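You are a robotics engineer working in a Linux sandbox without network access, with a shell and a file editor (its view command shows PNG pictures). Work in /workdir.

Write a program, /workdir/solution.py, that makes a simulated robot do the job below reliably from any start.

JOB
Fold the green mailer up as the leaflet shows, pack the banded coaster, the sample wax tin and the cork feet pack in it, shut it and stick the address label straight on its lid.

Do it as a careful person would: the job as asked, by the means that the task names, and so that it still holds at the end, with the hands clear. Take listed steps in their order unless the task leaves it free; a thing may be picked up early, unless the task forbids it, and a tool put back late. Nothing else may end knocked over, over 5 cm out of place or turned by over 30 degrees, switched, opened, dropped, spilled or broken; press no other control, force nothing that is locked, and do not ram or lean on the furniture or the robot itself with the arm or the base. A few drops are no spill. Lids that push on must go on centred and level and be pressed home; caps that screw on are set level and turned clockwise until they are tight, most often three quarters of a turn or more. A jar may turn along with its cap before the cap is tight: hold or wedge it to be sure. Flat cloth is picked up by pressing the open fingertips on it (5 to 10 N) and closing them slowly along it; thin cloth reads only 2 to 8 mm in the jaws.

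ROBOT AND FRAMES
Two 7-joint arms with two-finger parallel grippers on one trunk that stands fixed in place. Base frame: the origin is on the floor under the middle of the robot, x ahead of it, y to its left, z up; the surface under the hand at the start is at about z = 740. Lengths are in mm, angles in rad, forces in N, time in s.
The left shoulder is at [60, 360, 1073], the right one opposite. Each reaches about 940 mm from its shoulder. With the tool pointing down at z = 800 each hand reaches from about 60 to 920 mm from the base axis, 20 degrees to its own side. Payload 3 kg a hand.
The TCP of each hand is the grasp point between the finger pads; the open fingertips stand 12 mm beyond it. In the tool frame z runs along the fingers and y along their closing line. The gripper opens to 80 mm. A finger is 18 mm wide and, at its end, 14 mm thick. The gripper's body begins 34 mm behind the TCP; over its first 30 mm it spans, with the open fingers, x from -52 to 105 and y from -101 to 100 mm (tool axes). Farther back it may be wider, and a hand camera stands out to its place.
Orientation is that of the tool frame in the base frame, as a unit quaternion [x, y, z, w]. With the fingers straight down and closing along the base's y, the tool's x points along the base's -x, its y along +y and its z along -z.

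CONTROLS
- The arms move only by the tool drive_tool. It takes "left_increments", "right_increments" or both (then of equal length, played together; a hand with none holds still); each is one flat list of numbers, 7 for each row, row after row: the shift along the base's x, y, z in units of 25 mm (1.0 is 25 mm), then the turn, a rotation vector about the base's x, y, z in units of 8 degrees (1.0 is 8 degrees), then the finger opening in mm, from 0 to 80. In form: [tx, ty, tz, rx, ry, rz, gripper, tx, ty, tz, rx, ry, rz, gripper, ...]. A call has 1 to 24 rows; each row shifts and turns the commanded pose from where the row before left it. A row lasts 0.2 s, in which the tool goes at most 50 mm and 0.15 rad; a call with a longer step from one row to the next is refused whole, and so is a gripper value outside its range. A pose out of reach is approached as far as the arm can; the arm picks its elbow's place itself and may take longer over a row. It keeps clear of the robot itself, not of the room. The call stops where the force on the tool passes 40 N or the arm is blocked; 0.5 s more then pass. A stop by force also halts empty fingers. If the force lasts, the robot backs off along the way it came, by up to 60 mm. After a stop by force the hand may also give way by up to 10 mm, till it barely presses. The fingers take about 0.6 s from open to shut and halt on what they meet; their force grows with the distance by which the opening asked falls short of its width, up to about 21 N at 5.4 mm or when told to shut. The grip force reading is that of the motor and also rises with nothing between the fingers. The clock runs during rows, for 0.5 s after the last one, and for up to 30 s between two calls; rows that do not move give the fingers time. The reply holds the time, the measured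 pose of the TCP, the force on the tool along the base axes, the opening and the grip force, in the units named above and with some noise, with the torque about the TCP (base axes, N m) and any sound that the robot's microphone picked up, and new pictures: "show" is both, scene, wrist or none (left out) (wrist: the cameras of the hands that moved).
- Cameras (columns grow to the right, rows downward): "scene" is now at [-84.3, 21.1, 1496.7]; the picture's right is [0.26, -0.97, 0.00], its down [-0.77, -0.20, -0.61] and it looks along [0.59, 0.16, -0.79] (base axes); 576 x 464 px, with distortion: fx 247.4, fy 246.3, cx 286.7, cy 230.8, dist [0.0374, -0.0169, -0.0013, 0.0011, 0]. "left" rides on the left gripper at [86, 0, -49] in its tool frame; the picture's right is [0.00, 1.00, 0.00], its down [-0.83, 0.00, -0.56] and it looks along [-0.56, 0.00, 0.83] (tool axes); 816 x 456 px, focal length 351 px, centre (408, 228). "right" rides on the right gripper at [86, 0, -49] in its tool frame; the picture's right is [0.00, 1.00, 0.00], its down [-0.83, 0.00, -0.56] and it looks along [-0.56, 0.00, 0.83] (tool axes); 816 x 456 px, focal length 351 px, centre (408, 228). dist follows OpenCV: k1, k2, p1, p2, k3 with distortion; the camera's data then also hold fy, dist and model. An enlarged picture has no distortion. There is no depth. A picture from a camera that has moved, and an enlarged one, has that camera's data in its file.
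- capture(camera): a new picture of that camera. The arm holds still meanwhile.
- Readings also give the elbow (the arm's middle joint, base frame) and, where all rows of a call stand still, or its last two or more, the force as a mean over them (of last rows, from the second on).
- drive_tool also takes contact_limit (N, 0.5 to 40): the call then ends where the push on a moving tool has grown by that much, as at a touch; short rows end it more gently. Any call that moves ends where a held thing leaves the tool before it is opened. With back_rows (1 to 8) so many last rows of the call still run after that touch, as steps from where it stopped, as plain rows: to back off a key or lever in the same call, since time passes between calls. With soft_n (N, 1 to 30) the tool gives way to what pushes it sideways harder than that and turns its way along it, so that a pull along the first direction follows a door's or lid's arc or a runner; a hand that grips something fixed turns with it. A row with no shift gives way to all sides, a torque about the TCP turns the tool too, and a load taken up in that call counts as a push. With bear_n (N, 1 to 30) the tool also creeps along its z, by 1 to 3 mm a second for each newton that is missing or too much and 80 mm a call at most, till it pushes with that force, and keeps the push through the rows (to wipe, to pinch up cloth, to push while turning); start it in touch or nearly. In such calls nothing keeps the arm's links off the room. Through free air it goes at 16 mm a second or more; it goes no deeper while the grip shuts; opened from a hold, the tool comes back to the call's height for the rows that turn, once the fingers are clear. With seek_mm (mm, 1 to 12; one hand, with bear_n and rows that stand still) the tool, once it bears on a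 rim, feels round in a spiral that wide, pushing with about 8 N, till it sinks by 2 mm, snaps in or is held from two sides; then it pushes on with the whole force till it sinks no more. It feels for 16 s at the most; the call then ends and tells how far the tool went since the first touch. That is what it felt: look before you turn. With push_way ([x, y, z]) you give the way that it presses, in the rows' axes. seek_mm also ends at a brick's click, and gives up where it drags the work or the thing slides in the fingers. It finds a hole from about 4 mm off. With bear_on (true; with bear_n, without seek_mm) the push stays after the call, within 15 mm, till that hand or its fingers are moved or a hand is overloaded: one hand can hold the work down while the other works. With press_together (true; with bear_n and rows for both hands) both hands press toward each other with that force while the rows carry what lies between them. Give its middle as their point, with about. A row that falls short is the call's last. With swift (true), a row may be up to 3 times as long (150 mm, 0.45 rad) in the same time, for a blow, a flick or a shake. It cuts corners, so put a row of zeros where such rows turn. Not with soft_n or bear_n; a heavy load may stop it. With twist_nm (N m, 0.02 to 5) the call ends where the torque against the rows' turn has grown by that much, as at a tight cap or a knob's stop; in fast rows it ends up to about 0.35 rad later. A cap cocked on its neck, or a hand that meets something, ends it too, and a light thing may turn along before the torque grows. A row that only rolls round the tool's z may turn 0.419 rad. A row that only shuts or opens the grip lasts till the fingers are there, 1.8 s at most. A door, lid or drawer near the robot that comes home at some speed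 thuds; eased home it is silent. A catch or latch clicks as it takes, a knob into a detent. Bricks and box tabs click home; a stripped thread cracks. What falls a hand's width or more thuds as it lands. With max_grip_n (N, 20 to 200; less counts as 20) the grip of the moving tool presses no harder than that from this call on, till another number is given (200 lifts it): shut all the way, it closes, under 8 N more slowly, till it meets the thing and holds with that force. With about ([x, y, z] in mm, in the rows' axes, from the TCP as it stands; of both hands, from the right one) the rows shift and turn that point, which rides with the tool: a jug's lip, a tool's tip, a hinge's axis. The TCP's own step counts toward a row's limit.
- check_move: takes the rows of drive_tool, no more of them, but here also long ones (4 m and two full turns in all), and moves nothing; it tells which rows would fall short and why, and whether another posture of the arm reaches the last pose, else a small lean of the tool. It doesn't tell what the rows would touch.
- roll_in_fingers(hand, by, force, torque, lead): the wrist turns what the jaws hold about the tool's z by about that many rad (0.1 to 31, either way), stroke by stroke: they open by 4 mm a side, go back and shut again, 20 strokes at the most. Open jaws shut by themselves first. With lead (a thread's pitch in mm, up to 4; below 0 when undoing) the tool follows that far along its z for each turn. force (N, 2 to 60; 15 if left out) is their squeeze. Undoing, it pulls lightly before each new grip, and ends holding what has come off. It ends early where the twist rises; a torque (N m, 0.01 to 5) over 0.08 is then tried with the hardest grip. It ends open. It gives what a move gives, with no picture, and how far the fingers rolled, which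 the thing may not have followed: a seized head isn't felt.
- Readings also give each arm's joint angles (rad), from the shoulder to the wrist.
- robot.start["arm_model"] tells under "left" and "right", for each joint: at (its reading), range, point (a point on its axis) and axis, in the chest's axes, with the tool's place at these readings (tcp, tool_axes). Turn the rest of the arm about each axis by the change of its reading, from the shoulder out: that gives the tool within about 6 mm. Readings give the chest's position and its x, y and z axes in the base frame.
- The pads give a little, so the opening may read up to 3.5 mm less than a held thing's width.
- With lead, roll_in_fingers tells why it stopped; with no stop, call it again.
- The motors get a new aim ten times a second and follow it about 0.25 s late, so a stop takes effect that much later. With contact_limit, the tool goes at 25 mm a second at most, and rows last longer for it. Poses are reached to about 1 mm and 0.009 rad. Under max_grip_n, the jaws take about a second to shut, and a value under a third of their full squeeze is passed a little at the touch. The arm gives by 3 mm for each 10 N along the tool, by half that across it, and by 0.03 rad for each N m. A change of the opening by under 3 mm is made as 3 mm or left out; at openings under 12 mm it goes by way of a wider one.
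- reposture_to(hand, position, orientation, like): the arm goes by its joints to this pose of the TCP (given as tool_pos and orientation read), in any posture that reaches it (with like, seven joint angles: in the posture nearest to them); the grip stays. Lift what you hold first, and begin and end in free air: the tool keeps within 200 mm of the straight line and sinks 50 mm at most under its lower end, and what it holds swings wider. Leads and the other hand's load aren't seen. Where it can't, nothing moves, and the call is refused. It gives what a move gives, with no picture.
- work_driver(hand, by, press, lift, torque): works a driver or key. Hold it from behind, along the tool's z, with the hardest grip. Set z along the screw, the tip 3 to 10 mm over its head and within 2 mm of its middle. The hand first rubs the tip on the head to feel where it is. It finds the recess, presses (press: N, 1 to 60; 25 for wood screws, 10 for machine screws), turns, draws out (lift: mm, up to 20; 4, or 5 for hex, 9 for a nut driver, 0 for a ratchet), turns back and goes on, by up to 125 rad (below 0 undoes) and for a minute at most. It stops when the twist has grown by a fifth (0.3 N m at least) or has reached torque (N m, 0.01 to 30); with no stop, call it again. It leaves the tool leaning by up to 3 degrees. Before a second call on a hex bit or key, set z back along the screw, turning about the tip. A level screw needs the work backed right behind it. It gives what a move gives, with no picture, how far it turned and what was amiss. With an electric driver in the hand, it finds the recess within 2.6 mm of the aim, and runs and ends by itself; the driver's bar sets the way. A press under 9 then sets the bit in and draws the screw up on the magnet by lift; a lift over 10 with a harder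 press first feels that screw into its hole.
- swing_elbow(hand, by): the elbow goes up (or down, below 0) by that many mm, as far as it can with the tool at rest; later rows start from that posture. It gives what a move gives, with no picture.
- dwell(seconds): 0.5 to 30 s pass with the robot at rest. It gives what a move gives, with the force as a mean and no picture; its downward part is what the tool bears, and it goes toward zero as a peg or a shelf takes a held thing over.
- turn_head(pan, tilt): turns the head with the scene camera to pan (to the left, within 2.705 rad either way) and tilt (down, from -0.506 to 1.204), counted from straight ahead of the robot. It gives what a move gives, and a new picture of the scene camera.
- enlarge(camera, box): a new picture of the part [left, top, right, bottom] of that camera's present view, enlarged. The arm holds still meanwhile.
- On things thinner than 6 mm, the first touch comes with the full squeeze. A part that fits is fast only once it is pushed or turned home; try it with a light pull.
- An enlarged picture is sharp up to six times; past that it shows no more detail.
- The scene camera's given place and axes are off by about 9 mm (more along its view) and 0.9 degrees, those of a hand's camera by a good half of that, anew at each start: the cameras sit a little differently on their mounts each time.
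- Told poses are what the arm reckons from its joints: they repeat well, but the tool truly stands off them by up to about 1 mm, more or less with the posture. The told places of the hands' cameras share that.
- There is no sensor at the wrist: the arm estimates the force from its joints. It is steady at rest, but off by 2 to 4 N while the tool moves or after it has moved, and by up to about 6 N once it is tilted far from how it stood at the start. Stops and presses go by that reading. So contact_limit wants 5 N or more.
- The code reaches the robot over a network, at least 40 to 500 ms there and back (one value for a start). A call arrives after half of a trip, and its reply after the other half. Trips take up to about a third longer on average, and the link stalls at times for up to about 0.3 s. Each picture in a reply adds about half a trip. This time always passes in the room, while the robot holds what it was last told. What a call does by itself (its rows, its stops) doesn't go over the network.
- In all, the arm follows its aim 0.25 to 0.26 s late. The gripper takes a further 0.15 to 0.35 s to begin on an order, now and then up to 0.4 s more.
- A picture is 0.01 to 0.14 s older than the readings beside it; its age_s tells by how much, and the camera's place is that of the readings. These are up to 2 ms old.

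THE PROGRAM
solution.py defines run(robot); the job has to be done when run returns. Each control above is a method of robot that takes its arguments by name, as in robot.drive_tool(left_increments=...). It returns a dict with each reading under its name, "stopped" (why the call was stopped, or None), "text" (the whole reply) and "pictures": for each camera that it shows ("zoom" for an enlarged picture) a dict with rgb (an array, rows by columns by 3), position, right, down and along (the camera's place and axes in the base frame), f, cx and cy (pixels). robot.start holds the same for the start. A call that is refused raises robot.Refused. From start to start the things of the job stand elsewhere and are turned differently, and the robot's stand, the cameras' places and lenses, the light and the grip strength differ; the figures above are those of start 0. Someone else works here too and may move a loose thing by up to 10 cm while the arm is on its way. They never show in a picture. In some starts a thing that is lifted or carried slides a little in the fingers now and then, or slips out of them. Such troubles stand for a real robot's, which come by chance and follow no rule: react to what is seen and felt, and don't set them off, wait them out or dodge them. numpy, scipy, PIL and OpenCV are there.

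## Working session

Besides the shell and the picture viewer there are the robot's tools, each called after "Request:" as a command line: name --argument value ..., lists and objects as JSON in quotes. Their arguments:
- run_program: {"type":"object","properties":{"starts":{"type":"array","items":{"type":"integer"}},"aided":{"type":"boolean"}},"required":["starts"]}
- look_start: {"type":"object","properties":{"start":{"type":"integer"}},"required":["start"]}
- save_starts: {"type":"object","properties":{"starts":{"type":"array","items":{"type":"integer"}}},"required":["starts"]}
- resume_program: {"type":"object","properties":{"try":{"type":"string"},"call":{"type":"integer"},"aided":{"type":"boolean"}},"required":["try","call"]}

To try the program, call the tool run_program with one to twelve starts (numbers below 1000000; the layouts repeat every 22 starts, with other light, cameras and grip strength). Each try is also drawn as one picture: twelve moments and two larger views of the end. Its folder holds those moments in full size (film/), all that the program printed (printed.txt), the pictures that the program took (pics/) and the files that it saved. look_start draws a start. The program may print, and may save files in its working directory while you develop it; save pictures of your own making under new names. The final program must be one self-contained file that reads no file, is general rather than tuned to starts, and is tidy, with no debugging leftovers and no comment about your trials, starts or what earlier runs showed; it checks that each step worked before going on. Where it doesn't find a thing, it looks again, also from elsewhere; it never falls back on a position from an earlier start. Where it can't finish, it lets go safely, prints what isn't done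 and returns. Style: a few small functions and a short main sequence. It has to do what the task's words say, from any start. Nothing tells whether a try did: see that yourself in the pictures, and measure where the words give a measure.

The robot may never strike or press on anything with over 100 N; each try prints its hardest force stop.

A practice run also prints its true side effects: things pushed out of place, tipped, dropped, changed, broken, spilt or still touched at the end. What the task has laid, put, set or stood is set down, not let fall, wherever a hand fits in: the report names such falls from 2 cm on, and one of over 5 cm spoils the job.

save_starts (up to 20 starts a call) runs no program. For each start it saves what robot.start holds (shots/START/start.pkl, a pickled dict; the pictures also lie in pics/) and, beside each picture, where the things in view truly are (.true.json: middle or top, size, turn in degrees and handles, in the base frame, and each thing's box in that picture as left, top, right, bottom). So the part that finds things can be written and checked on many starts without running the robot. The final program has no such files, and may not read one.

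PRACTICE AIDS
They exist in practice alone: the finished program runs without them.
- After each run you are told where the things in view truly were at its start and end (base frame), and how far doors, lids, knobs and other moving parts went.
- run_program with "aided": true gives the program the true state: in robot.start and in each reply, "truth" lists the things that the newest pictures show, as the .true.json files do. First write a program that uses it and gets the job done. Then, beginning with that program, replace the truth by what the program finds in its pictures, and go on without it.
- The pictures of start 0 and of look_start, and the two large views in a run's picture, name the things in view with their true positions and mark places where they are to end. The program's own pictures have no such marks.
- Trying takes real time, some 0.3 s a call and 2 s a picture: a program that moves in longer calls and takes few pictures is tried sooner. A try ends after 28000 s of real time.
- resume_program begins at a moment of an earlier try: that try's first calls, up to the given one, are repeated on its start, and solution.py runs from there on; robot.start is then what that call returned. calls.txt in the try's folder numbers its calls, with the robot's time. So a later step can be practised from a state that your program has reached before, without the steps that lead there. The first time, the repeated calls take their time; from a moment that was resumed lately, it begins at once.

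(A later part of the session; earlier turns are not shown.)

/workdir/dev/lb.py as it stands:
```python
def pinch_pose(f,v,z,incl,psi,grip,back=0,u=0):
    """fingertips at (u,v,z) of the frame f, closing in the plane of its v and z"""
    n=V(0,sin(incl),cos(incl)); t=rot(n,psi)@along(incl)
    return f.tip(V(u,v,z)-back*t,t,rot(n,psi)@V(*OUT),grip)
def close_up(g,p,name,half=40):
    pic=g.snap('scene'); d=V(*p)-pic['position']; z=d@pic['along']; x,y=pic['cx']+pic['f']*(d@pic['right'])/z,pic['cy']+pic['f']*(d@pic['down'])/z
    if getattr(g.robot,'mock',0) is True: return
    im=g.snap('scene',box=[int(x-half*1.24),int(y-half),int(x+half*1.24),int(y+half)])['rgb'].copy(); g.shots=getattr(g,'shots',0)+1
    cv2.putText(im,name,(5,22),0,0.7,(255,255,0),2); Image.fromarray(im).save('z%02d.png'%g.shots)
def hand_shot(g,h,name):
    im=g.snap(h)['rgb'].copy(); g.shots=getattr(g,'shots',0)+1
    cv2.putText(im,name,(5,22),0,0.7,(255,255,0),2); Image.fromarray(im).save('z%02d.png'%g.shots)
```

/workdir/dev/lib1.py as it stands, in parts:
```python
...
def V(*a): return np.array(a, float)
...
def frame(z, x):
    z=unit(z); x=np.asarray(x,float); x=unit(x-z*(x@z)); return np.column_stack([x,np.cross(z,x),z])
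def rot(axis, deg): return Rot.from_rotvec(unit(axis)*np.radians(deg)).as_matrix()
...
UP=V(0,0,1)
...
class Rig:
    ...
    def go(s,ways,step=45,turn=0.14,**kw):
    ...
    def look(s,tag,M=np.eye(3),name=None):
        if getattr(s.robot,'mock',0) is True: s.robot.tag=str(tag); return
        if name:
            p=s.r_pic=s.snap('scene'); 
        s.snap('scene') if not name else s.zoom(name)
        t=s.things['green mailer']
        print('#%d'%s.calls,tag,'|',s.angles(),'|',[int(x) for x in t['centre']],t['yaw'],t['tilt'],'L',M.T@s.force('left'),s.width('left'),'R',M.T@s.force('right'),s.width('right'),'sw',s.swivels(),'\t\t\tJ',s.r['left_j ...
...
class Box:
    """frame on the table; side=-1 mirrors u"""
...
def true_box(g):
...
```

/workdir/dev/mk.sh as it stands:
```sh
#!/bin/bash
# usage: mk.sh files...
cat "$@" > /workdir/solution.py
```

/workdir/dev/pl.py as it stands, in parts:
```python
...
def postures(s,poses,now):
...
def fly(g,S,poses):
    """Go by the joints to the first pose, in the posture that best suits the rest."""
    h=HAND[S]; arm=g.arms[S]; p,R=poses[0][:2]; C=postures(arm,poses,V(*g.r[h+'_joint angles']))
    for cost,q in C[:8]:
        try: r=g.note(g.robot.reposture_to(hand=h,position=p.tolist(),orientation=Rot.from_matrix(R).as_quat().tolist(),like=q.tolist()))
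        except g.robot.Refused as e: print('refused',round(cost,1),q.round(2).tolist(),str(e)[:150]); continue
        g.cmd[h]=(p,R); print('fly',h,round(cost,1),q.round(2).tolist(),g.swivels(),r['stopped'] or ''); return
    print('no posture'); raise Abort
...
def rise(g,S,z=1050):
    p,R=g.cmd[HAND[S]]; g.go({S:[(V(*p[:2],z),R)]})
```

```bash
cd /workdir; cat dev/pk.py dev/ld.py dev/lb.py; for i in 1 2 3 4 5; do echo "#### m$i"; cat dev/m$i.py; done
```

```text
def down(p,yaw,grip,a=0):
    """tool down, closing along yaw (whichever way puts the camera toward the robot)"""
    y=V(cos(yaw),sin(yaw),0); y*=np.sign(y[1]+0.3*y[0]); z=V(0,0,-1)*cos(a)-y*sin(a)
    return np.asarray(p,float),frame(z,np.cross(y,z)),grip
def raised(pose,dz,grip=None): return pose[0]+V(0,0,dz),pose[1],pose[2] if grip is None else grip
def grasp(g,p,yaws,grip):
    """the first way to take a thing from above that suits the left arm"""
    best=[]
    for pitch in (0,12,24):
        for yaw in yaws:
            y=V(cos(yaw),sin(yaw),0); y*=np.sign(y[1]+0.3*y[0])
            for sg in (1,-1):
                R=frame(-UP,np.cross(sg*y,-UP)); P=(V(*p),R@rot((0,-1,0),pitch),grip)
                C=postures(g.arms[-1],[high(P,1000),P],V(*g.r['left_joint angles']))
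                if C: best.append((C[0][0]+pitch*0.2+(sg<0)*0.5+yaws.index(yaw)*3,pitch,P))
        if best and min(b[0] for b in best)<7+pitch*0.2: break
    c,pitch,P=min(best,key=lambda b:b[0]); print('grasp',round(c,1),pitch,P[1][:,0])
    return P,pitch
def pack_coaster(g,b,st):
    t=g.things['coaster stand']; P,pitch=grasp(g,(*t['centre'][:2],831),[t['yaw']],50)
    fly(g,-1,[high(P,1000),P]); g.go({-1:[raised(P,50)]}); g.go({-1:[P]},step=20); g.go({-1:[(None,None,0)]}); st('grip')
    g.go({-1:[raised(P,25,0)]},step=10); g.go({-1:[raised(P,170,0)]},step=25)
    foot=V(52,0,2.9)
    def held(th,up=0):
        e=V(-cos(th),0,sin(th)); n=V(sin(th),0,cos(th)); p,R,_=b.pose(foot+87*e+6*n+V(0,0,up),-e,FRONT); return p,R@rot((0,-1,0),pitch),0
    fly(g,-1,[held(80,180),held(66),b.tip((20,0,20),DN,FRONT)]); g.go({-1:[held(70,40),held(66,8)]},step=15); g.go({-1:[held(66,0)]},step=4); st('foot','foot')
    def prop(th,a,c=12,w=80):
        z=V(sin(a),0,-cos(a)); y=V(cos(a),0,sin(a)); return b.tip(foot+95*V(-cos(th),0,sin(th))+c*z+w/2*y,z,FRONT,w)
    g.go({-1:[(None,None,w) for w in (18,26,34,42,50,58,66,74,80)]}); st('open','open')
    g.go({-1:[prop(42,18,16),prop(36,10,16)]},step=4); st('36'); g.go({-1:[prop(30,4,16)]},step=3); st('30')
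    g.go({-1:[prop(24,0,15)]},step=3); st('24'); g.go({-1:[prop(18,0,7)]},step=2); st('18')
    p=prop(18,0,7); p=p[0]+b.A@V(-10,0,0),p[1],80; g.go({-1:[p]},step=2); st('7','7'); g.go({-1:[raised(p,150)]},step=20); st('laid','laid')
def pack_flat(g,b,st,name,yaws,w,spot,a):
    t=g.things[name]; P,pitch=grasp(g,(*t['centre'][:2],757),yaws,w+26)
    rise(g,-1,1000); fly(g,-1,[high(P,1000),P]); g.go({-1:[raised(P,50)]}); g.go({-1:[P]},step=20); g.go({-1:[(None,None,0)]}); st('grip')
    g.go({-1:[raised(P,245,0)]},step=25)
    z=V(-sin(a),0,-cos(a)); Q=b.pose(V(*spot)+V(0,0,w/2*sin(abs(a))+2)-17*z,z,FRONT,0)
    fly(g,-1,[high(Q,1000),Q]); g.go({-1:[raised(Q,20)]},step=25); g.go({-1:[Q]},step=8); st('set')
    g.go({-1:[(None,None,w+10),(None,),raised(Q,150,w+10)]},step=20); st('laid',name[:4])
LH=V(0,63.8,69.35)
def lid_pt(lam,r=124.4,u=0): return LH-r*along(lam)+V(u,0,0)
def crease_tuck(g,h,st):
    S=h.side
    T=lambda lam,th,grip,out=0: h.pose(lid_pt(lam,u=58)-(35+out)*along(lam-th),along(lam-th),OUT,grip)
    bend=[T(90+15*k/6,105*k/6,0) for k in range(1,7)]
    fly(g,S,[T(90,0,40,100),T(90,0,40)]+bend); g.go({S:[T(90,0,40)]},step=20); g.go({S:[(None,None,0)]}); st('tuck grip')
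    g.go({S:bend[:3]},step=12); st('half'); g.go({S:bend[3:]},step=12); st('bent','bent'); g.note(g.robot.dwell(seconds=2))
    g.go({S:[T(98,75,0),T(90,55,0),(None,None,50),(None,),T(90,55,50,90)]},step=20); st('rel','rel')
def wing_pose(h,th,r,w,e=30,z=125,out=0):
    """the front fingertip behind the wing at the angle th, r from its crease"""
    t=V(-cos(e),0,-sin(e)); c=V(92.2+r*cos(th)+1.5*sin(th),63.8-r*sin(th)+1.5*cos(th),z)
    return h.tip(c+V(9*sin(e),w/2+14*np.clip((105-th)/30,0,1),0)-out*t,t,(1,0,-1),w)
def crease_wing(g,h,st):
    S=h.side; W=lambda *a,**k: wing_pose(h,*a,**k)
    sweep=[W(t,r,w) for t,r,w in ((0,40,20),(25,40,20),(50,40,40),(75,38,60),(100,36,70),(120,34,70))]
    pinch=[W(t,21/-cos(t),max(0,21*np.tan(np.radians(180-t))+3)) for t in (130,140,150)]
    start=W(-35,46,20); fly(g,S,[high(start,1060),start]+sweep); g.go({S:[start]},step=25); st('behind','behind')
    g.go({S:sweep},step=10); st('sweep'); g.go({S:pinch[:2]+[(*pinch[2][:2],9.5)]+STILL*3},step=6); st('shut'); g.note(g.robot.dwell(seconds=4))
    g.go({S:[W(120,34,70),W(90,36,70),W(90,36,70,out=60)]},step=15); st('rel','rel')

def vee(h,lam,th,incl,s,slack=0,sink=0):
    """the tuck crease between the fingertips, s deep"""
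    z=along(incl); n=V(0,sin(incl),cos(incl)); L=incl-lam; T=lam-th+180-incl
    back=s*sin(L)/cos(L)+1.45/cos(L)+slack; front=s*sin(T)/cos(T)+1.45/cos(T)
    return h.tip(lid_pt(lam,124.4-sink)+s*z+(back-front)/2*n,z,OUT,min(80,back+front))
def shut_lid(g,h,st):
    S=h.side; K=lid_pt(90)
    over=lambda dv,dz,incl: h.tip(K+V(0,dv,dz)+37*V(0,sin(incl),cos(incl)),along(incl),OUT,60)
    fold=[over(-40,55,90),over(-42,20,90),over(-45,0,98),vee(h,90,104,110,20,6),vee(h,88,114,113,27),vee(h,86,123,111,31)]
    arc=[vee(h,lam,123,lam+25,31) for lam in np.linspace(86,21,8)[1:]]
    fly(g,S,[high(fold[0],1070)]+fold+arc)
    g.go({S:fold[:3]},step=12)
    for p in fold[3:]: g.go({S:[p]},step=8); st('fold')
    for i,p in enumerate(arc): g.go({S:[p]},step=8); st('arc',i>4 and 'arc')
    def push(lam,incl,w):
        n=V(0,sin(incl),cos(incl)); return h.tip(lid_pt(lam,90)+1.5*V(0,sin(lam),cos(lam))-w/2*n,along(incl),OUT,w)
    g.go({S:[push(21,62,arc[-1][2]),push(19,76,50),push(17,90,60)]},step=5); st('open','open')
    for lam in (9,1): g.go({S:[push(lam,90,60)]},step=4); st('push')
    g.go({S:STILL*8},bear_n=12,**PUSH); st('pressed','pressed')
    g.go({S:[push(1,90,60),push(30,90,60)]},step=6); rise(g,S,950); st('up'); g.note(g.robot.dwell(seconds=5)); st('rest','rest')
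def front_way(h,u,grip):
    """from above and in front, under the folded tuck, to the front wall"""
    return [h.tip((u,-63.8+dv,z),DN,OUT,grip) for dv,z in ((-60,310),(-60,78),(0,73),(0,40))]
def hold_front(g,h,u):
    W=front_way(h,u,36); fly(g,h.side,W); g.go({h.side:W[1:2]}); g.go({h.side:W[2:]+[(None,None,0)]},step=20)
def free_front(g,h,u,st):
    W=front_way(h,u,36)[::-1]; g.go({h.side:[(None,None,36),(None,)]}); st('op'); g.go({h.side:W[1:2]},step=20); st('up'); g.go({h.side:W[2:3]},step=20); st('fw'); g.go({h.side:[W[3],h.pose((260,-100,310),DN,OUT)]})
def pinch_pose(f,v,z,incl,psi,grip,back=0,u=0):
    """fingertips at (u,v,z) of the frame f, closing in the plane of its v and z"""
    n=V(0,sin(incl),cos(incl)); t=rot(n,psi)@along(incl)
    return f.tip(V(u,v,z)-back*t,t,rot(n,psi)@V(*OUT),grip)
def close_up(g,p,name,half=40):
    pic=g.snap('scene'); d=V(*p)-pic['position']; z=d@pic['along']; x,y=pic['cx']+pic['f']*(d@pic['right'])/z,pic['cy']+pic['f']*(d@pic['down'])/z
    if getattr(g.robot,'mock',0) is True: return
    im=g.snap('scene',box=[int(x-half*1.24),int(y-half),int(x+half*1.24),int(y+half)])['rgb'].copy(); g.shots=getattr(g,'shots',0)+1
    cv2.putText(im,name,(5,22),0,0.7,(255,255,0),2); Image.fromarray(im).save('z%02d.png'%g.shots)
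def hand_shot(g,h,name):
    im=g.snap(h)['rgb'].copy(); g.shots=getattr(g,'shots',0)+1
    cv2.putText(im,name,(5,22),0,0.7,(255,255,0),2); Image.fromarray(im).save('z%02d.png'%g.shots)
#### m1
def main(g):
    b=true_box(g); M=b.M
    def st(tag,name=None): g.look(tag,M,name)
    S=-1; h=b.on(S); o=b.on(-S); g.grip['left']=20
    P=lambda w,z,a=0: h.tip((104.7-max(w,9.5)/2,0,z),lean(a),FRONT,w)
    st('s')
    g.go({S:[P(14,29,-3),P(7.5,29,2),P(7.5,29,8)]+STILL*2},step=5,turn=0.04); st('w7')
    for k in range(3):
        if g.width('left')<10: break
        g.go({S:[P(7.5,29,-6),P(7.5,29,8)]},turn=0.06); st('rock')
    g.go({S:[P(7.5,29,0)]},turn=0.06); st('level')
    g.go({S:STILL*14},bear_n=29,**PUSH); st('f')
    g.go({S:[(None,None,14)]+STILL*10},bear_n=29,**PUSH); st('f14')
    g.go({S:[(None,None,26),(None,),h.tip((99,0,110),DN,FRONT,26)]},step=15); st('off','off')
    leave_fw(g,o,87); g.go({1:[park(o)],-1:[park(h)]}); st('done','done')
#### m2
def main(g):
    b=true_box(g); M=b.M
    def st(tag,name=None): g.look(tag,M,name); print("#    ",[(k[:4],(M.T@(V(*v['centre'])-b.c)).round().tolist(),v['tilt']) for k,v in g.things.items() if k in('banded coaster','sample wax tin','cork feet pack') and v['t']>=g.n-1])
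    g.go({-1:[raised(g.cmd['left']+(50,),60)]}); g.snap('left'); g.snap('scene')
    g.things.setdefault('coaster stand',dict(centre=g.things['banded coaster']['centre'],yaw=-80))
    pack_coaster(g,b,st)
    pack_flat(g,b,st,'sample wax tin',[90],44,(25,0,15),-6)
    pack_flat(g,b,st,'cork feet pack',[g.things['cork feet pack']['yaw']+90],36,(-58,0,7),12)
    g.go({-1:[park(b.on(-1))]}); st('done','done')
#### m3
def main(g):
    b=true_box(g); M=b.M
    def st(tag,name=None): g.look(tag,M,name)
    S=-1; h=b.on(S); o=b.on(-S)
    rise(g,1); rise(g,-1)
    fly(g,1,[high(fw_hold(o,90,50,0,75)),fw_hold(o,90,50,0,75)]); g.go({1:[fw_hold(o,90,40,40,75)]}); g.go({1:[fw_hold(o,90,40,0,75),(None,None,0)]},step=20); st('held')
    b=true_box(g); h=b.on(S)
    crease_tuck(g,h,st); rise(g,S,1080)
    crease_wing(g,h,st)
#### m4
def main(g):
    b=true_box(g); M=b.M
    def st(tag,name=None): g.look(tag,M,name)
    S=1; h=b.on(S); o=b.on(-S)
    rise(g,-1); free_front(g,h,75,st); st('left')
    hold_front(g,o,40); st('held','held')
    b=true_box(g); b=Box(b.at(-40,0,0),b.yaw); h=b.on(S); o=b.on(-S); g.go({-1:[front_way(o,40,0)[-1]]},step=15); st('moved')
    crease_wing(g,h,st); rise(g,1,1070)
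    st('risen'); free_front(g,o,40,st); st('free')
    b=true_box(g); shut_lid(g,b.on(1),st)
#### m5
def main(g):
    b=true_box(g); M=b.M
    def st(tag,name=None): g.look(tag,M,name); t=g.things['address label']; print('#   ',{k:v for k,v in t.items() if k not in('box','name','size')},g.n)
    print({k:v for k,v in g.things.items() if k not in ('address label',) and 'now' not in v})
    t=g.things['address label']; f=Box(t['centre'],t['yaw']); rise(g,1,1000)
    opts=[]
    for incl,psi in ((36,0),(36,25),(36,40),(36,-25),(36,-40),(45,40),(45,-40),(55,0)):
        P=lambda w,back=0,dz=0: pinch_pose(f,-44,75+dz,incl,psi,w,back)
        C=postures(g.arms[1],[P(30,40,110),P(30,40),P(30),P(0,0,100)],V(*g.r['right_joint angles'])); print(incl,psi,C and round(C[0][0],1))
        if C: opts.append((C[0][0]+abs(psi)*0.05+incl*0.1,incl,psi))
    _,incl,psi=min(opts); P=lambda w,back=0,dz=0: pinch_pose(f,-44,75+dz,incl,psi,w,back)
    fly(g,1,[P(30,40,110),P(30,40),P(30),P(0,0,100)]); g.go({1:[P(30,40)]},step=25); g.go({1:[P(30)]},step=10); st('at'); hand_shot(g,'right','at'); close_up(g,t['centre'],'at')
    g.go({1:[(None,None,0),(None,)]}); st('shut'); hand_shot(g,'right','shut')
    g.go({1:[P(0,0,15)]},step=3); st('15'); hand_shot(g,'right','15')
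    g.go({1:[P(0,0,50)]},step=6); st('50'); hand_shot(g,'right','50')
    g.go({1:[P(0,0,130)]},step=15); st('130'); hand_shot(g,'right','130'); close_up(g,V(*t['centre'])+V(0,0,100),'130')
```

```bash
cd /workdir; cat dev/mock.py; cat dev/arm.py; for i in 0 1 2 3 4 5 6 7 8 9; do echo "#### k$i"; cat dev/k$i.py; done; cat dev/last.sh dev/l2.sh dev/sheet.py
```

```text
"""dry run: python3 dev/mock.py layouts [file]; reports reach, arm gaps and clutter"""
import sys,io,os,numpy as np,contextlib,traceback
sys.path.insert(0,'/workdir/dev')
from arm import *
from data import SURVEY
def rz(d): return Rot.from_euler('z',d,degrees=True).as_matrix()
def solid(t,tent=False):
    a,b,c=t['size']; z0,z1=t['foot_top_z']
    g=np.array([(x,y,z) for x in np.linspace(-a/2,a/2,int(a/12)+2) for y in np.linspace(-b/2,b/2,int(b/12)+2) for z in np.linspace(0,z1-z0,int((z1-z0)/12)+2)])
    if tent: g=g[abs(abs(g[:,1])-(b/2)*(1-g[:,2]/c))<7]
    else: g=g[(abs(g[:,0])>a/2-1)|(abs(g[:,1])>b/2-1)|(g[:,2]>z1-z0-1)]
    return g@rz(t['yaw']).T+np.array([*t['centre'][:2],z0])
def parts(w):
    return {'f+':(-9,9,w/2,w/2+14,-10,12),'f-':(-9,9,-w/2-14,-w/2,-10,12),'F+':(-10,10,w/2,w/2+24,-36,-10),'F-':(-10,10,-w/2-24,-w/2,-36,-10),
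       'body':(-23,23,-101,101,-60,-35),'Body':(-31,31,-101,101,-103,-60),'block':(-53,-30,-17,17,-86,-47),'cam':(30,110,-15,15,-88,-49)}
def mn(h,p,R,q,n=12):
    q=np.array(q,float); m=MOD[h]
    for it in range(n):
        P,A,t,T=fk(h,q); e=np.r_[(p-t)/300,Rot.from_matrix(R@T.T).as_rotvec()]
        if np.linalg.norm(e)<1e-4: break
        J=np.vstack([np.cross(A,t-P).T/300,A.T]); d=J.T@np.linalg.solve(J@J.T+1e-4*np.eye(6),e)
        out=(q+d<m['rng'][:,0])|(q+d>m['rng'][:,1])
        if out.any(): J[:,out]=0; d=J.T@np.linalg.solve(J@J.T+1e-3*np.eye(6),e)
        q=np.clip(q+d*min(1,0.3/max(1e-9,abs(d).max())),*m['rng'].T)
    return q,np.linalg.norm(e)*300
class Refused(Exception): pass
class Mock:
    Refused=Refused; mock=True
    def __init__(s,k):
        S=SURVEY[k]; s.k=k; s.T={n:dict(t,name=n) for n,t in S['things'].items()}; s.st=S['start']; s.tag='start'; s.bad={}; s.t=0; s.n=0
        s.q={h:np.array(s.st[h+'_joint angles']) for h in MOD}; s.cmd={h:fk(h,s.q[h])[2:] for h in MOD}; s.w={h:80. for h in MOD}
        T=s.T; s.C={'leaf':solid(T['mailer leaflet'],True),'feed':solid(T['label feeder']),'stand':solid(T['coaster stand']),'coas':solid(dict(T['coaster stand'],size=[14,96,99],foot_top_z=[740,839])),
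          'tin':solid(T['sample wax tin']),'cork':solid(T['cork feet pack']),'label':solid(T['address label'])}
        s.start=dict(s.reply(),arm_model=AM)
    def reply(s,**kw):
        r={'stopped':None,'text':'','time':s.t,'chest position':[0,0,1073],'chest axes':np.eye(3).tolist(),'truth':list(s.T.values()),'head pan, tilt':[0,0.9],'pictures':{},**kw}; s.n+=1
        for h,q in s.q.items():
            P,A,t,T=fk(h,q); r.update({h+'_tool_pos':t.tolist(),h+'_orientation':Rot.from_matrix(T).as_quat().tolist(),h+'_contact_force':[0,0,0],h+'_moment':[0,0,0],h+'_grip_width':s.width(h),h+'_grasp_force':0,h+'_joint angles':q.round(3).tolist()})
        return r
    def width(s,h): return 71.1 if s.w[h]==70 else max(s.w[h],2.5)
    def flag(s,kind,v):
        k=(s.tag,kind); s.bad[k]=min(s.bad.get(k,1e9),v)
    def check(s,hands):
        g=gap(s.q['left'],s.q['right'])[0]
        if g[0]<25: s.flag('gap:'+g[1]+'/'+g[2],g[0])
        for h in hands:
            q=s.q[h]; P,A,t,T=fk(h,q); K=caps(h,q); m=np.minimum(q-MOD[h]['rng'][:,0],MOD[h]['rng'][:,1]-q)
            if m.min()<0.04: s.flag(h[0]+':j%d'%(m.argmin()+1),m.min())
            if abs(q[5])<0.08: s.flag(h[0]+':sing',abs(q[5]))
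            B=np.array(list(parts(s.w[h]).values()),float); names=list(parts(0))
            low=min(min(a[2],b[2])-r for n,(a,b,r) in K.items() if n not in('body','cam','fing'))
            low=min(low,min((t+T@[x,y,z])[2] for b in B[4:] for x in b[:2] for y in b[2:4] for z in b[4:]))
            if low<745: s.flag(h[0]+':table',low-740)
            for n,X in s.C.items():
                if np.linalg.norm(X.mean(0)-t)>650: continue
                L=(X-t)@T; d=np.maximum(B[:,None,::2]-L,L-B[:,None,1::2]); d=(np.linalg.norm(np.maximum(d,0),axis=2)+np.minimum(d.max(2),0)).min(1); best=(d.min(),names[d.argmin()])
                for c in ('elbow','fore','bulge','wrist','l6','l7'):
                    a,b,r=K[c]; u=np.clip((X-a)@(b-a)/((b-a)@(b-a)),0,1)[:,None]; best=min(best,(np.linalg.norm(X-a-u*(b-a),axis=1).min()-r,c))
                if best[0]<12: s.flag(h[0]+':'+n+'/'+best[1],best[0])
    def drive_tool(s,left_increments=None,right_increments=None,**kw):
        R={h:np.reshape(x,(-1,7)) for h,x in (('left',left_increments),('right',right_increments)) if x}; n=max(map(len,R.values())); assert n<=24
        for i in range(n):
            for h,rows in R.items():
                r=rows[i]; p,Q=s.cmd[h]; assert np.linalg.norm(r[:3])<=2.001 and np.linalg.norm(r[3:6])*np.radians(8)<=0.1501 and 0<=r[6]<=80
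                s.cmd[h]=p+25*r[:3],Rot.from_rotvec(np.radians(8*r[3:6])).as_matrix()@Q; s.w[h]=r[6]
                s.q[h],e=mn(h,*s.cmd[h],s.q[h])
                if e>2: s.flag(h[0]+':MISS',-e)
            if any(abs(rows[i][:6]).max()>0 for rows in R.values()) and (i%2 or i==n-1): s.check(R)
        s.t+=0.2*n+0.5
        return s.reply(**({'heard':'click, click'} if 'bear_n' in kw else {}))
    def reposture_to(s,hand,position,orientation,like):
        R=Rot.from_quat(orientation).as_matrix(); q,e=mn(hand,np.array(position),R,like,40); q0=s.q[hand]; p0=fk(hand,q0)[2]; p=np.array(position)
        if e>2: raise Refused('no posture')
        for u in np.linspace(0,1,12)[1:]:
            s.q[hand]=q0+(q-q0)*u; t=fk(hand,s.q[hand])[2]; s.check([hand]); a=np.clip((t-p0)@(p-p0)/max(1,(p-p0)@(p-p0)),0,1); off=np.linalg.norm(t-p0-a*(p-p0))
            if off>200: s.flag(hand[0]+':swing',-off)
            if t[2]<min(p[2],p0[2])-50: s.flag(hand[0]+':sink',t[2]-min(p[2],p0[2]))
        s.cmd[hand]=p,R; s.t+=3; return s.reply()
    def dwell(s,seconds): s.t+=seconds; return s.reply()
    def turn_head(s,pan,tilt): return s.capture('scene')
    def pic(s): return dict(rgb=np.zeros((8,8,3),np.uint8),position=np.array([0,0,1500.]),right=np.array([0,-1,0.]),down=np.array([-1,0,0.]),along=np.array([0,0,-1.]),f=250,cx=200,cy=200)
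    def capture(s,camera): return s.reply(pictures={camera:s.pic()})
    def enlarge(s,camera,box): return s.reply(pictures={'zoom':s.pic()})
def one(k,src,verbose):
    os.makedirs('/tmp/mock%d'%k,exist_ok=True); os.chdir('/tmp/mock%d'%k)
    m=Mock(k); ns={}; out=sys.stdout; err=''
    try: exec(compile(src,'solution.py','exec'),ns); ns['run'](m)
    except Exception: err=traceback.format_exc()[-900:]
    sys.stdout.flush(); sys.stdout=out; by={}
    for (tag,kind),v in m.bad.items(): by.setdefault(tag,[]).append('%s %.*f'%(kind,2*(':j' in kind or 'sing' in kind),v))
    return 'L%d [%s t=%d n=%d] '%(k,m.tag,m.t,m.n)+'; '.join('%s> %s'%(t,', '.join(v)) for t,v in by.items())+('\n'+err if err else '')+('\n'+''.join(l.split('\t')[0].rstrip()[:150]+'\n' for l in open('log.txt') if l[0]!='#') if verbose else '')
if __name__=='__main__':
    import multiprocessing as mp
    ks=list(SURVEY) if sys.argv[1]=='all' else [int(x) for x in sys.argv[1].split(',')]; src=open('/workdir/solution.py').read()
    with mp.Pool(2) as P:
        for r in P.starmap(one,[(k,src,len(sys.argv)>2) for k in ks]): print(r)
import numpy as np,pickle
from scipy.spatial.transform import Rotation as Rot
AM=pickle.load(open('/workdir/shots/1/start.pkl','rb'))['arm_model']
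def _rot(a,t):
    K=np.array([[0,-a[2],a[1]],[a[2],0,-a[0]],[-a[1],a[0],0]]); return np.eye(3)+np.sin(t)*K+(1-np.cos(t))*K@K
MOD={h:dict(at=np.array(m['at']),P=np.array(m['point'])+[0,0,1073],A=np.array(m['axis'])/np.linalg.norm(m['axis'],axis=1)[:,None],tcp=np.array(m['tcp'])+[0,0,1073],T=Rot.from_matrix(np.array(m['tool_axes']).T).as_matrix(),rng=np.array(m['range'])) for h,m in AM.items()}
def fk(h,q):
    m=MOD[h]; R=np.eye(3); t=np.zeros(3); P=[];A=[]
    for p,a,d in zip(m['P'],m['A'],np.array(q)-m['at']):
        P.append(R@p+t); A.append(R@a); Q=_rot(a,d); t=t+R@(p-Q@p); R=R@Q
    return np.array(P),np.array(A),R@m['tcp']+t,R@m['T']
def ik(h,p,R,q0=None,j3=0.07):
    q=np.array([0.6,0.3,j3,2.1,0,0.8,-0.8] if q0 is None else q0,float); m=MOD[h]
    for it in range(100):
        P,A,t,T=fk(h,q); e=np.r_[(p-t)/300,Rot.from_matrix(R@T.T).as_rotvec(),0.05*(j3-q[2])]
        J=np.vstack([np.cross(A,t-P).T/300,A.T,0.05*np.eye(7)[2]])
        d=J.T@np.linalg.solve(J@J.T+1e-4*np.eye(7),e); q=np.clip(q+d*min(1,0.3/max(1e-9,abs(d).max())),*m['rng'].T)
        if abs(d).max()<1e-4: break
    return q,np.linalg.norm(e[:6])*300
def caps(h,q):
    P,A,t,T=fk(h,q); x,y,z=T.T; f=A[4]*(1 if h=='right' else -1); s=A[5]*(1 if h=='right' else -1); w=P[4]
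    return {'elbow':(P[3]-60*A[3],P[3]+60*A[3],60),'fore':(w-310*f,w-210*f,60),'bulge':(w-200*f+80*s,w-20*f+80*s,28),'wrist':(w-10*s,w+70*s,50),
      'l6':(w,t-207*z,45),'l7':(t-270*z,t-130*z,44),'body':(t-70*z-72*y,t-70*z+72*y,33),'cam':(t-68*z+30*x,t-68*z+91*x,20),'fing':(t-15*z-40*y,t-15*z+40*y,18)}
def segd(a,b,c,d):
    t=np.linspace(0,1,13)[:,None]; p=a+(b-a)*t; e=d-c; s=np.clip((p-c)@e/(e@e),0,1)[:,None]; return np.linalg.norm(p-c-s*e,axis=1).min()
def gap(ql,qr,n=1):
    L=caps('left',ql);R=caps('right',qr)
    return sorted((round(segd(a[0],a[1],b[0],b[1])-a[2]-b[2]),k,l) for k,a in L.items() for l,b in R.items())[:n]
#### k0
def main(g):
    b=true_box(g); M=b.M
    def st(tag,name=None): g.look(tag,M,name)
    lift(g,b,st)
#### k1
def main(g):
    b=true_box(g); M=b.M
    def st(tag,name=None): g.look(tag,M,name)
    lift(g,b,st); roll_over(g,b,st)
    b=true_box(g); take_fw(g,b); st('held'); b=true_box(g)
    ears(g,b,-1,st); g.go({-1:[park(b.on(-1))]})
    leave_fw(g,b); g.go({1:[park(b)]}); st('free'); b=true_box(g)
    take_fw(g,b.on(-1)); st('held'); b=true_box(g)
    ears(g,b,1,st); b=true_box(g); S=1; h=b; o=b.on(-1)
    flap_up(g,b,S,st)
    g.note(g.robot.dwell(seconds=3))
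    g.go({S:[inner(h,(135,120),15,0,-5),inner(h,(180,105),15,0,-5),inner(h,(215,160),15,0,-5)]},step=20); st('flap')
    g.go({-S:[fw_hold(o,0,80),(None,None,44),(None,),fw_hold(o,0,80,grip=44,up=70)]},step=20); st('free'); b=true_box(g); h=b.on(S); o=b.on(-S); print(b.c,b.yaw)
    press_ear(g,h,st); b=true_box(g); h=b.on(S); o=b.on(-S); print(b.c,b.yaw)
    hold_walls(g,o,st)
    g.go({S:[h.tip((110,0,150),lean(10),FRONT,0)]},step=20); st('off','off')
#### k2
def main(g):
    b=Box((410,85),-99); M=b.M
    def st(tag,name=None): g.look(tag,M,name)
    roll_over(g,b,st)
    b=true_box(g); take_fw(g,b); st('held'); b=true_box(g)
    ears(g,b,-1,st); g.go({-1:[park(b.on(-1))]})
    leave_fw(g,b); g.go({1:[park(b)]}); st('free'); b=true_box(g)
    take_fw(g,b.on(-1)); st('held'); b=true_box(g)
    ears(g,b,1,st); b=true_box(g); S=1; h=b; o=b.on(-1)
    flap_up(g,b,S,st)
    g.note(g.robot.dwell(seconds=3))
    g.go({S:[inner(h,(135,120),15,0,-5),inner(h,(180,105),15,0,-5),inner(h,(215,160),15,0,-5)]},step=20); st('flap')
    g.go({-S:[fw_hold(o,0,80),(None,None,44),(None,),fw_hold(o,0,80,grip=44,up=70)]},step=20); st('free'); b=true_box(g); h=b.on(S); o=b.on(-S); print(b.c,b.yaw)
    press_ear(g,h,st); b=true_box(g); h=b.on(S); o=b.on(-S); print(b.c,b.yaw)
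    hold_walls(g,o,st)
    g.go({S:[h.tip((110,0,150),lean(10),FRONT,0)]},step=20); st('off','off')
#### k3
def main(g):
    b=true_box(g); M=b.M
    def st(tag,name=None): g.look(tag,M,name)
    S=1; o=b.on(-1)
    g.home(-1,fw_hold(o,78,50,170))
    take_fw(g,o); st('held'); b=true_box(g)
    ears(g,b,1,st); h=b; o=b.on(-1)
    flap_up(g,b,S,st)
    g.note(g.robot.dwell(seconds=3))
    g.go({S:[inner(h,(135,120),15,0,-5),inner(h,(180,105),15,0,-5),inner(h,(215,160),15,0,-5)]},step=20); st('flap')
    g.go({-S:[fw_hold(o,80),(None,None,44),(None,),fw_hold(o,80,44,70)]},step=20); st('free'); b=true_box(g); h=b.on(S); o=b.on(-S); print(b.c,b.yaw)
    press_ear(g,h,st); b=true_box(g); h=b.on(S); o=b.on(-S); print(b.c,b.yaw)
    hold_walls(g,o,st)
    g.go({S:[h.tip((110,0,150),lean(10),FRONT,0)]},step=20); st('off','off')
#### k4
def main(g):
    b=true_box(g); M=b.M
    def st(tag,name=None): g.look(tag,M,name)
    S=1; h=b.on(S); o=b.on(-S); print(b.c,b.yaw)
    press_ear(g,h,st); b=true_box(g); h=b.on(S); o=b.on(-S); print(b.c,b.yaw)
    hold_walls(g,o,st)
    g.go({S:[h.tip((105,0,150),lean(0),FRONT,0)]},step=20); st('off','off'); b=true_box(g); h=b.on(S); o=b.on(-S); print(b.c,b.yaw)
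    def tip(ow,d=120,a=15,w=0): return inner(h,(103.2+d*cos(ow)+9*sin(ow),1.5+d*sin(ow)-9*cos(ow)),a,w,-5)
    g.go({S:[inner(h,(260,150),8,0,-5),inner(h,(260,45),5,0,-5),tip(20,125,5)]},step=20); st('under')
    for ow in (35,50,65,80,90):
        g.go({S:[tip(ow)]},step=12); st(ow)
    def roll(phi,a,w): return inner(h,(100-48*sin(phi)+5*cos(phi),72+48*cos(phi)+5*sin(phi)),a,w,-5)
    for a in ((25,20,40),(50,20,70),(75,20,70),(95,15,66),(115,8,58),(130,0,52)):
        g.go({S:[roll(*a)]},step=10); st(a[0],'p%d'%a[0] if a[0] in (50,95,130) else None)
    for w in (36,24,16):
        g.go({S:[h.tip((107-w/2,-5,30),DN,FRONT,w)]},step=5); st('w%d'%w,'w16' if w==16 else None)
#### k5
def main(g):
    b=true_box(g); M=b.M
    def st(tag,name=None): g.look(tag,M,name)
    S=1; h=b.on(S); o=b.on(-S); print(b.c,b.yaw)
    hold_walls(g,o,st)
    g.go({S:[h.tip((105,0,150),lean(0),FRONT,0)]},step=20); st('off'); b=true_box(g); h=b.on(S); o=b.on(-S); print(b.c,b.yaw)
    g.go({S:[inner(h,(242,150),8,0,-5),inner(h,(238,74),8,0,-5)]},step=20); g.go({S:[flap_tip(h,40,8)]},step=8); st('under')
    for ow in (50,65,75,82,90):
        g.go({S:[flap_tip(h,ow,min(15,ow/4))]},step=12); st(ow)
    def roll(phi,a,w): return inner(h,(100-48*sin(phi)+5*cos(phi),72+48*cos(phi)+5*sin(phi)),a,w,-5)
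    for a in ((25,20,40),(50,20,70),(75,20,70),(95,15,66),(115,8,58),(130,0,52)):
        g.go({S:[roll(*a)]},step=10); st(a[0],'p%d'%a[0] if a[0] in (50,95,130) else None)
    for w in (36,24,16):
        g.go({S:[h.tip((107-w/2,-5,30),DN,FRONT,w)]},step=5); st('w%d'%w,'w16' if w==16 else None)
#### k6
def main(g):
    b=Box((430.5,76.2),-101.1); M=b.M
    def st(tag,name=None): g.look(tag,M,name)
    S=1; h=b.on(S); o=b.on(-S)
    g.go({-1:STILL*8},bear_n=5,bear_on=True,**PUSH); st('light')
    def roll(phi,a,w): return inner(h,(100-48*sin(phi)+5*cos(phi),72+48*cos(phi)+5*sin(phi)),a,w,-5)
    for a in ((25,20,40),(50,20,70),(75,20,70),(95,15,66),(115,8,58),(130,0,52)):
        g.go({S:[roll(*a)]},step=10); st(a[0])
    for w in (36,24,16,12):
        g.go({S:[h.tip((106-w/2,0,30),DN,FRONT,w)]},step=5); st('w%d'%w)
    for f in (8,15,25,35):
        g.go({S:STILL*8},bear_n=f,**PUSH); st('f%d'%f); print(b.M.T@(g.pose('right')[0]-b.c))
    g.go({S:[(None,None,26),(None,),h.tip((96,-5,100),DN,FRONT,26)]},step=15); st('off','off')
#### k7
def main(g):
    b=true_box(g); M=b.M
    def st(tag,name=None): g.look(tag,M,name)
    S=1; h=b.on(S); o=b.on(-S); st('s'); print(b.c,b.yaw,b.M.T@(g.pose('right')[0]-b.c))
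    P=lambda w,z,a=0: h.tip((104.7-max(w,9.5)/2,0,z),lean(a),FRONT,w)
    g.go({S:[P(48,44),P(44,40),P(40,36),P(36,32),P(32,30),P(28,29),P(24,29),P(20,29)]},step=5); st('w20')
    g.go({S:[P(7,30)]+STILL*4},step=5); st('w7')
    for f in (12,20,28):
        g.go({S:STILL*10},bear_n=f,**PUSH); st('f%d'%f); print(b.M.T@(g.pose('right')[0]-b.c))
    g.go({S:[(None,None,26),(None,),h.tip((96,-5,100),DN,FRONT,26)]},step=15); st('off','off')
#### k8
def main(g):
    b=true_box(g); M=b.M
    def st(tag,name=None): g.look(tag,M,name)
    S=-1; h=b.on(S); o=b.on(-S)
    g.home(-1,g.pose("left"),50); g.go({-1:[park(h)]}); g.home(-1,inner(h,(230,250),0,0))
    take_fw(g,o,87); st('held'); b=true_box(g); h=b.on(S)
    tip_up(g,h,26,-104.7,87); st('tipped')
    lift_flap(g,h,st,-104.7,26,87); b=true_box(g); h=b.on(S)
    roll_wall(g,h,st)
    leave_fw(g,o,87); g.go({1:[park(o)],-1:[park(h)]}); st('done','done')
#### k9
def main(g):
    b=true_box(g); M=b.M; o=b.on(-1); g.strict=False
    def say(r): g.note(r); print([l[:300] for l in r['text'].split('\n') if not l.startswith(('left_','right_','time','chest','head','stops','left joints','right joints'))],g.swivels(),g.r['left_joint angles'],g.r['left_elbow'])
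    p,R=g.pose('left')
    for dz in (0,30,60,100):
        try: g.home(-1,(p+V(0,0,dz),R),50); print('ok',dz); break
        except Exception as e: print(dz,e)
    g.home(-1,fw_hold(o,78,50,170))
    for up in (130,90,50):
        g.go({-1:[fw_hold(o,78,50,up)]}); print(up,g.swivels(),g.r['left_elbow'])
        for by in (-15,-40): say(g.robot.swing_elbow(hand='left',by=by))
#!/bin/bash
for d in $(ls -d /workdir/runs/* | tail -${1:-1}); do echo $d; cut -f1 $d/log.txt | cut -c1-${2:-220}; done
#!/bin/bash
# log with the lid's angles only
/workdir/dev/last.sh 1 260 | sed -E 's/ (LBE|LFE|RBE|RFE|LIW|RIW|LOW|ROW|LWT|RWT|FW|BW)=-?[0-9]+//g' | cut -c1-${1:-170}
import sys,glob,numpy as np
from PIL import Image
d=sorted(glob.glob('/workdir/runs/*'))[-int(sys.argv[1]) if len(sys.argv)>1 else -1]
pat=sys.argv[2] if len(sys.argv)>2 else 'z*.png'
fs=sorted(glob.glob(d+'/'+pat)); n=len(fs); c=min(n,3 if n!=4 else 2) if n<=9 else 4
ims=[Image.open(f) for f in fs]; w=480 if c<4 else 400; h=int(w*max(i.height/i.width for i in ims))
S=Image.new('RGB',(c*w,h*((n+c-1)//c)))
for k,i in enumerate(ims): S.paste(i.resize((w,int(w*i.height/i.width)),Image.LANCZOS),(k%c*w,k//c*h))
S.save('/workdir/pics/sheet.png')
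```

View /workdir/start0/pics/000_scene.png

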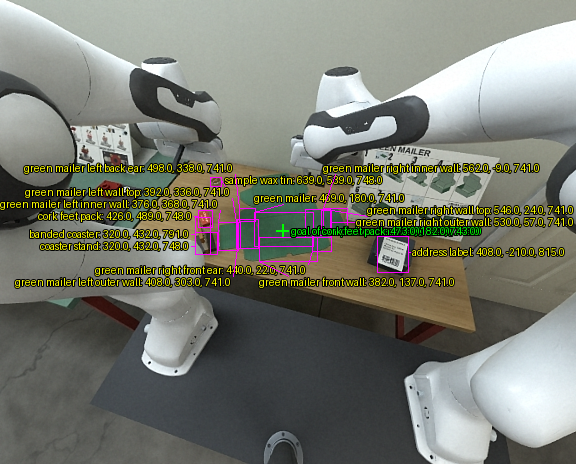

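```bash
cd /workdir; cat > dev/t2.py <<'E'
def main(g):
    t=g.things['address label']; f=Box(t['centre'],t['yaw']); print(t['centre'],t['yaw'])
    for S in (1,-1):
      for incl in (32,45,58):
        row=[]
        for psi in (-70,-50,-25,0,25,50,70):
            best=99
            for flip in (0,1):
                def P(w,back=0,dz=0):
                    p,R,w=pinch_pose(f,-44,75+dz,incl,psi,w,back); return p,(R@rot(UP,180) if flip else R),w
                C=postures(g.arms[S],[P(30,40,110),P(30,40),P(30),P(0,0,100)],V(*g.r[HAND[S]+'_joint angles']))
                row.append('%3d'%min(99,C[0][0] if C else 99))
            row.append('|')
        print(S,incl,' '.join(row))
E
dev/mk.sh dev/lib1.py dev/pl.py dev/st.py dev/lb.py dev/t2.py; time python3 dev/mock.py 0,1,2,4,6,9 v
```

```text
L0 [start t=0 n=1] 
[408.0, -210.0, 815.0] -100.0
1 32   1   1 |   1   1 |   4   4 |  99  99 |  99  99 |  99  99 |   9  99 |
1 45   1   1 |   1   1 |   3   3 |  99  99 |  99  99 |  99  99 |   8  15 |
1 58   1   1 |   1   1 |   2   2 |  18  18 |  99  99 |  99  99 |   9  13 |
-1 32  99  99 |  99  99 |   2   2 |   1   1 |   1   1 |   1   1 |  99  99 |
-1 45  99  99 |  31  31 |   1   1 |   1   1 |   1   1 |   1   1 |  99  99 |
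-1 58  11  11 |   6   6 |   1   1 |   1   1 |   1   1 |   1   1 |  99  99 |

L1 [start t=0 n=1] 
[426.0, -325.0, 815.0] -77.0
1 32   3   3 |  99  99 |  99  99 |  99  99 |   9  99 |  12  10 |   3   3 |
1 45   2   2 |  99  99 |  99  99 |  99  99 |  99  99 |  11  10 |   3   3 |
1 58   2   2 |  10  10 |  99  99 |  99  99 |  99  99 |   8   8 |   3   3 |
-1 32  99  99 |   3   3 |   1   1 |   1   1 |  99  99 |  99  99 |  99  99 |
-1 45  99  99 |   2   2 |   1   1 |   1   1 |  99  99 |  99  99 |  99  99 |
-1 58  99  99 |   1   1 |   1   1 |   1   1 |  99  99 |  99  99 |  99  99 |

L2 [start t=0 n=1] 
[445.0, -299.0, 815.0] -97.0
1 32   1   1 |   1   1 |  99  99 |  99  99 |  99  99 |  12  23 |  12   9 |
1 45   1   1 |   1   1 |  10  10 |  99  99 |  99  99 |   6  16 |   9   9 |
1 58   1   1 |   1   1 |   7   7 |  99  99 |  99  99 |  99  99 |   8   8 |
-1 32  99  99 |  89  89 |   1   1 |   1   1 |   1   1 |  99  99 |  99  99 |
-1 45  99  99 |  13  13 |   1   1 |   1   1 |   1   1 |  99  99 |  99  99 |
-1 58  10  10 |   3   3 |   1   1 |   1   1 |   1   1 |  99  99 |  99  99 |

L4 [start t=0 n=1] 
[443.0, -343.0, 815.0] -120.0
1 32   1   1 |   1   1 |   4   4 |  99  99 |  99  99 |  99  99 |   9  12 |
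1 45   1   1 |   1   1 |   3   3 |  99  99 |  99  99 |  99  99 |   7  14 |
1 58   1   1 |   1   1 |   2   2 |  12  12 |  99  99 |  99  99 |   9  13 |
-1 32   1  16 |  10  10 |   7   7 |   1   1 |   1   1 |  12  12 |  99  99 |
-1 45   1   2 |   3   3 |   1   1 |   1   1 |   1   1 |  99  99 |  99  99 |
-1 58   1   1 |   4   4 |   1   1 |   1   1 |   1   1 |  99  99 |  99  99 |

L6 [start t=0 n=1] 
[445.0, -345.0, 815.0] -95.0
1 32   1   1 |   4   4 |  99  99 |  99  99 |  31  74 |   9  99 |   8   5 |
1 45   1   1 |   3   3 |  99  99 |  99  99 |  99  99 |  99  99 |   6   5 |
1 58   1   1 |   2   2 |  11  11 |  99  99 |  99  99 |  13  13 |   4   4 |
-1 32  99  99 |  50  50 |   1   1 |   1   1 |  99  99 |  99  99 |  99  99 |
-1 45  99  99 |  10  10 |   1   1 |   1   1 |  99  99 |  99  99 |  99  99 |
-1 58  10  10 |   1   1 |   1   1 |   1   1 |  99  99 |  99  99 |  99  99 |

L9 [start t=0 n=1] 
[516.0, -325.0, 815.0] -77.0
1 32   1   1 |   7   7 |  17  17 |  56  73 |  11   7 |   3   2 |   2   2 |
1 45   2   2 |   4   4 |  11  11 |   7   7 |   7   7 |   2   2 |   2   2 |
1 58   1   1 |   2   2 |   7   7 |   7  99 |   4   6 |   2   2 |   2   2 |
-1 32  99  99 |   4   4 |   1   1 |   1   1 |  99  99 |  99  99 |  99  99 |
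-1 45  99  99 |   2   2 |   1   1 |   1   1 |  99  99 |  99  99 |  99  99 |
-1 58  99  99 |   1   1 |   1   1 |   1   1 |  99  99 |  99  99 |  99  99 |

real	0m36.771s
user	1m9.945s
sys	0m0.372s
```

```bash
cd /workdir; cat > dev/m5.py <<'E'
def main(g):
    b=true_box(g); M=b.M
    def st(tag,name=None): g.look(tag,M,name); t=g.things['address label']; print('#   ',{k:v for k,v in t.items() if k not in('box','name','size')},g.n)
    print({k:v for k,v in g.things.items() if k not in ('address label',) and 'now' not in v})
    t=g.things['address label']; f=Box(t['centre'],t['yaw']); rise(g,1,1100)
    fly(g,1,[(V(450,-640,1150),frame(-UP,(-1,-0.3,0)))])
    S=-1; incl,psi=34,0; P=lambda w,back=0,dz=0: pinch_pose(f,-45,75+dz,incl,psi,w,back)
    fly(g,S,[P(30,40,130),P(30,40),P(30),P(0,0,100)]); g.go({S:[P(30,40)]},step=25); g.go({S:[P(30)]},step=10); st('at'); hand_shot(g,'left','at'); close_up(g,t['centre'],'at')
    g.go({S:[(None,None,0),(None,)]}); st('shut'); hand_shot(g,'left','shut')
    g.go({S:[P(0,0,15)]},step=3); st('15'); hand_shot(g,'left','15')
    g.go({S:[P(0,0,50)]},step=6); st('50'); hand_shot(g,'left','50')
    g.go({S:[P(0,0,130)]},step=15); st('130'); hand_shot(g,'left','130'); close_up(g,V(*t['centre'])+V(0,0,100),'130')
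E
dev/mk.sh dev/lib1.py dev/pl.py dev/st.py dev/lb.py dev/m5.py; python3 dev/mock.py 1 v | cut -c1-400; tail -3 runs/093_start1/calls.txt | cut -c1-200
```

```text
L1 [130 t=16 n=17] start> r:sink -136, r:leaf/block 12, r:leaf/Body 5, l:label/f+ 7; shut> l:label/f+ -3
{'green mailer': {'name': 'green mailer', 'centre': [410.0, 85.0, 741.0], 'size': [206.0, 128.0, 3.0], 'yaw': -99.0, 'tilt': 0, 'foot_top_z': [740.0, 
fly right 3.2 [-2.33, 0.78, 2.04, 2.09, -0.68, 1.49, -0.36] [0, 50]
fly left 1.7 [0.85, 1.11, 1.02, 1.18, -1.77, 1.79, -2.65] [50, 50]

446 550.7 s dwell
447 550.8 s capture
448 550.9 s enlarge
```

Request:
resume_program --try "093_start1" --call 444 --aided true

```text
start 1: the program ran to its end; ended at 552 s after 13 calls; force stops 0; side effects: none; picture: runs/094_start1/film.png
truly, at the start (base frame, mm): green mailer middle [410.0, 85.0, 741.0], turned -99.0 degrees; banded coaster middle [322.0, 318.0, 791.0], turned -90.0 degrees; green mailer inside top [414.0, 84.0, 743.0], turned -99.0 degrees; sample wax tin middle [341.0, 425.0, 748.0], turned -175.0 degrees; cork feet pack middle [503.0, 432.0, 748.0], turned 126.0 degrees; address label middle [426.0, -325.0, 815.0], turned -77.0 degrees; green mailer left inner wall middle [443.0, 292.0, 741.0], turned to 0.0 degrees (shut 90.0, open 0.0); green mailer left wall top middle [437.0, 257.0, 741.0], turned to 0.0 degrees (shut 90.0, open 0.0); coaster stand middle [322.0, 318.0, 748.0], turned -80.0 degrees; green mailer tuck flap middle [693.0, 40.0, 741.0], turned to -0.0 degrees (shut 90.0, open 0.0); green mailer right lid wing middle [584.0, -61.0, 741.0], turned to 0.0 degrees (shut 90.0, open 0.0); green mailer left outer wall middle [432.0, 220.0, 741.0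], turned to 0.0 degrees (shut 90.0, open 0.0); green mailer lid middle [601.0, 55.0, 741.0], turned to -0.0 degrees (shut 90.0, open 0.0); green mailer left front ear middle [335.0, 227.0, 741.0], turned to -0.0 degrees (shut 90.0, open 0.0); green mailer left back ear middle [525.0, 197.0, 741.0], turned to 0.0 degrees (shut 90.0, open 0.0); mailer leaflet middle [650.0, -335.0, 873.0], turned -94.0 degrees
truly, at the end (base frame, mm): green mailer middle [465.0, 120.0, 741.0], turned -102.0 degrees; address label middle [426.0, -325.0, 815.0], turned -77.0 degrees; green mailer left wall top middle [486.0, 218.0, 809.0], turned to 90.3 degrees (shut 90.0, open 0.0); coaster stand middle [322.0, 318.0, 748.0], turned -80.0 degrees; green mailer left outer wall middle [487.0, 221.0, 775.0], turned to 89.6 degrees (shut 90.0, open 0.0); green mailer left lid wing middle [483.0, 205.0, 782.0], turned to 100.9 degrees (shut 90.0, open 0.0); green mailer left inner wall middle [485.0, 214.0, 775.0], turned to 89.1 degrees (shut 90.0, open 0.0); green mailer lid middle [465.0, 120.0, 806.0], turned to 91.0 degrees (shut 90.0, open 0.0); green mailer front wall middle [402.0, 133.0, 775.0], turned to 89.2 degrees (shut 90.0, open 0.0); green mailer tuck flap middle [405.0, 133.0, 774.0], turned to 88.6 degrees (shut 90.0, open 0.0); green mailer back wall middle [527.0, 106.0, 775.0], turned to 91.1 degrees (shut 90.0, open 0.0); green mailer right wall top middle [444.0, 22.0, 809.0], turned to 88.4 degrees (shut 90.0, open 0.0); small gauge middle [457.0, 748.0, 768.0], turned -90.0 degrees
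truly, parts that move: green mailer left inner wall turns from 90 (shut) to 0 (open) degrees: 0 at the start, 0 to 89.1 on the way, 89.1 at the end; green mailer left wall top turns from 90 (shut) to 0 (open) degrees: 0 at the start, 0 to 90.8 on the way, 90.3 at the end; green mailer tuck flap turns from 90 (shut) to 0 (open) degrees: -0 at the start, -0 to 114.8 on the way, 88.6 at the end; green mailer right lid wing turns from 90 (shut) to 0 (open) degrees: 0 at the start, -1.2 to 161.5 on the way, 93.3 at the end; green mailer left outer wall turns from 90 (shut) to 0 (open) degrees: 0 at the start, 0 to 89.6 on the way, 89.6 at the end; green mailer lid turns from 90 (shut) to 0 (open) degrees: -0 at the start, -1.8 to 91 on the way, 91 at the end; green mailer left front ear turns from 90 (shut) to 0 (open) degrees: -0 at the start, -0 to -0 on the way, -0 at the end; green mailer left back ear turns from 90 (shut) to 0 (open) degrees: 0 at the start, 0 to 0 on the way, 0 at the end
```

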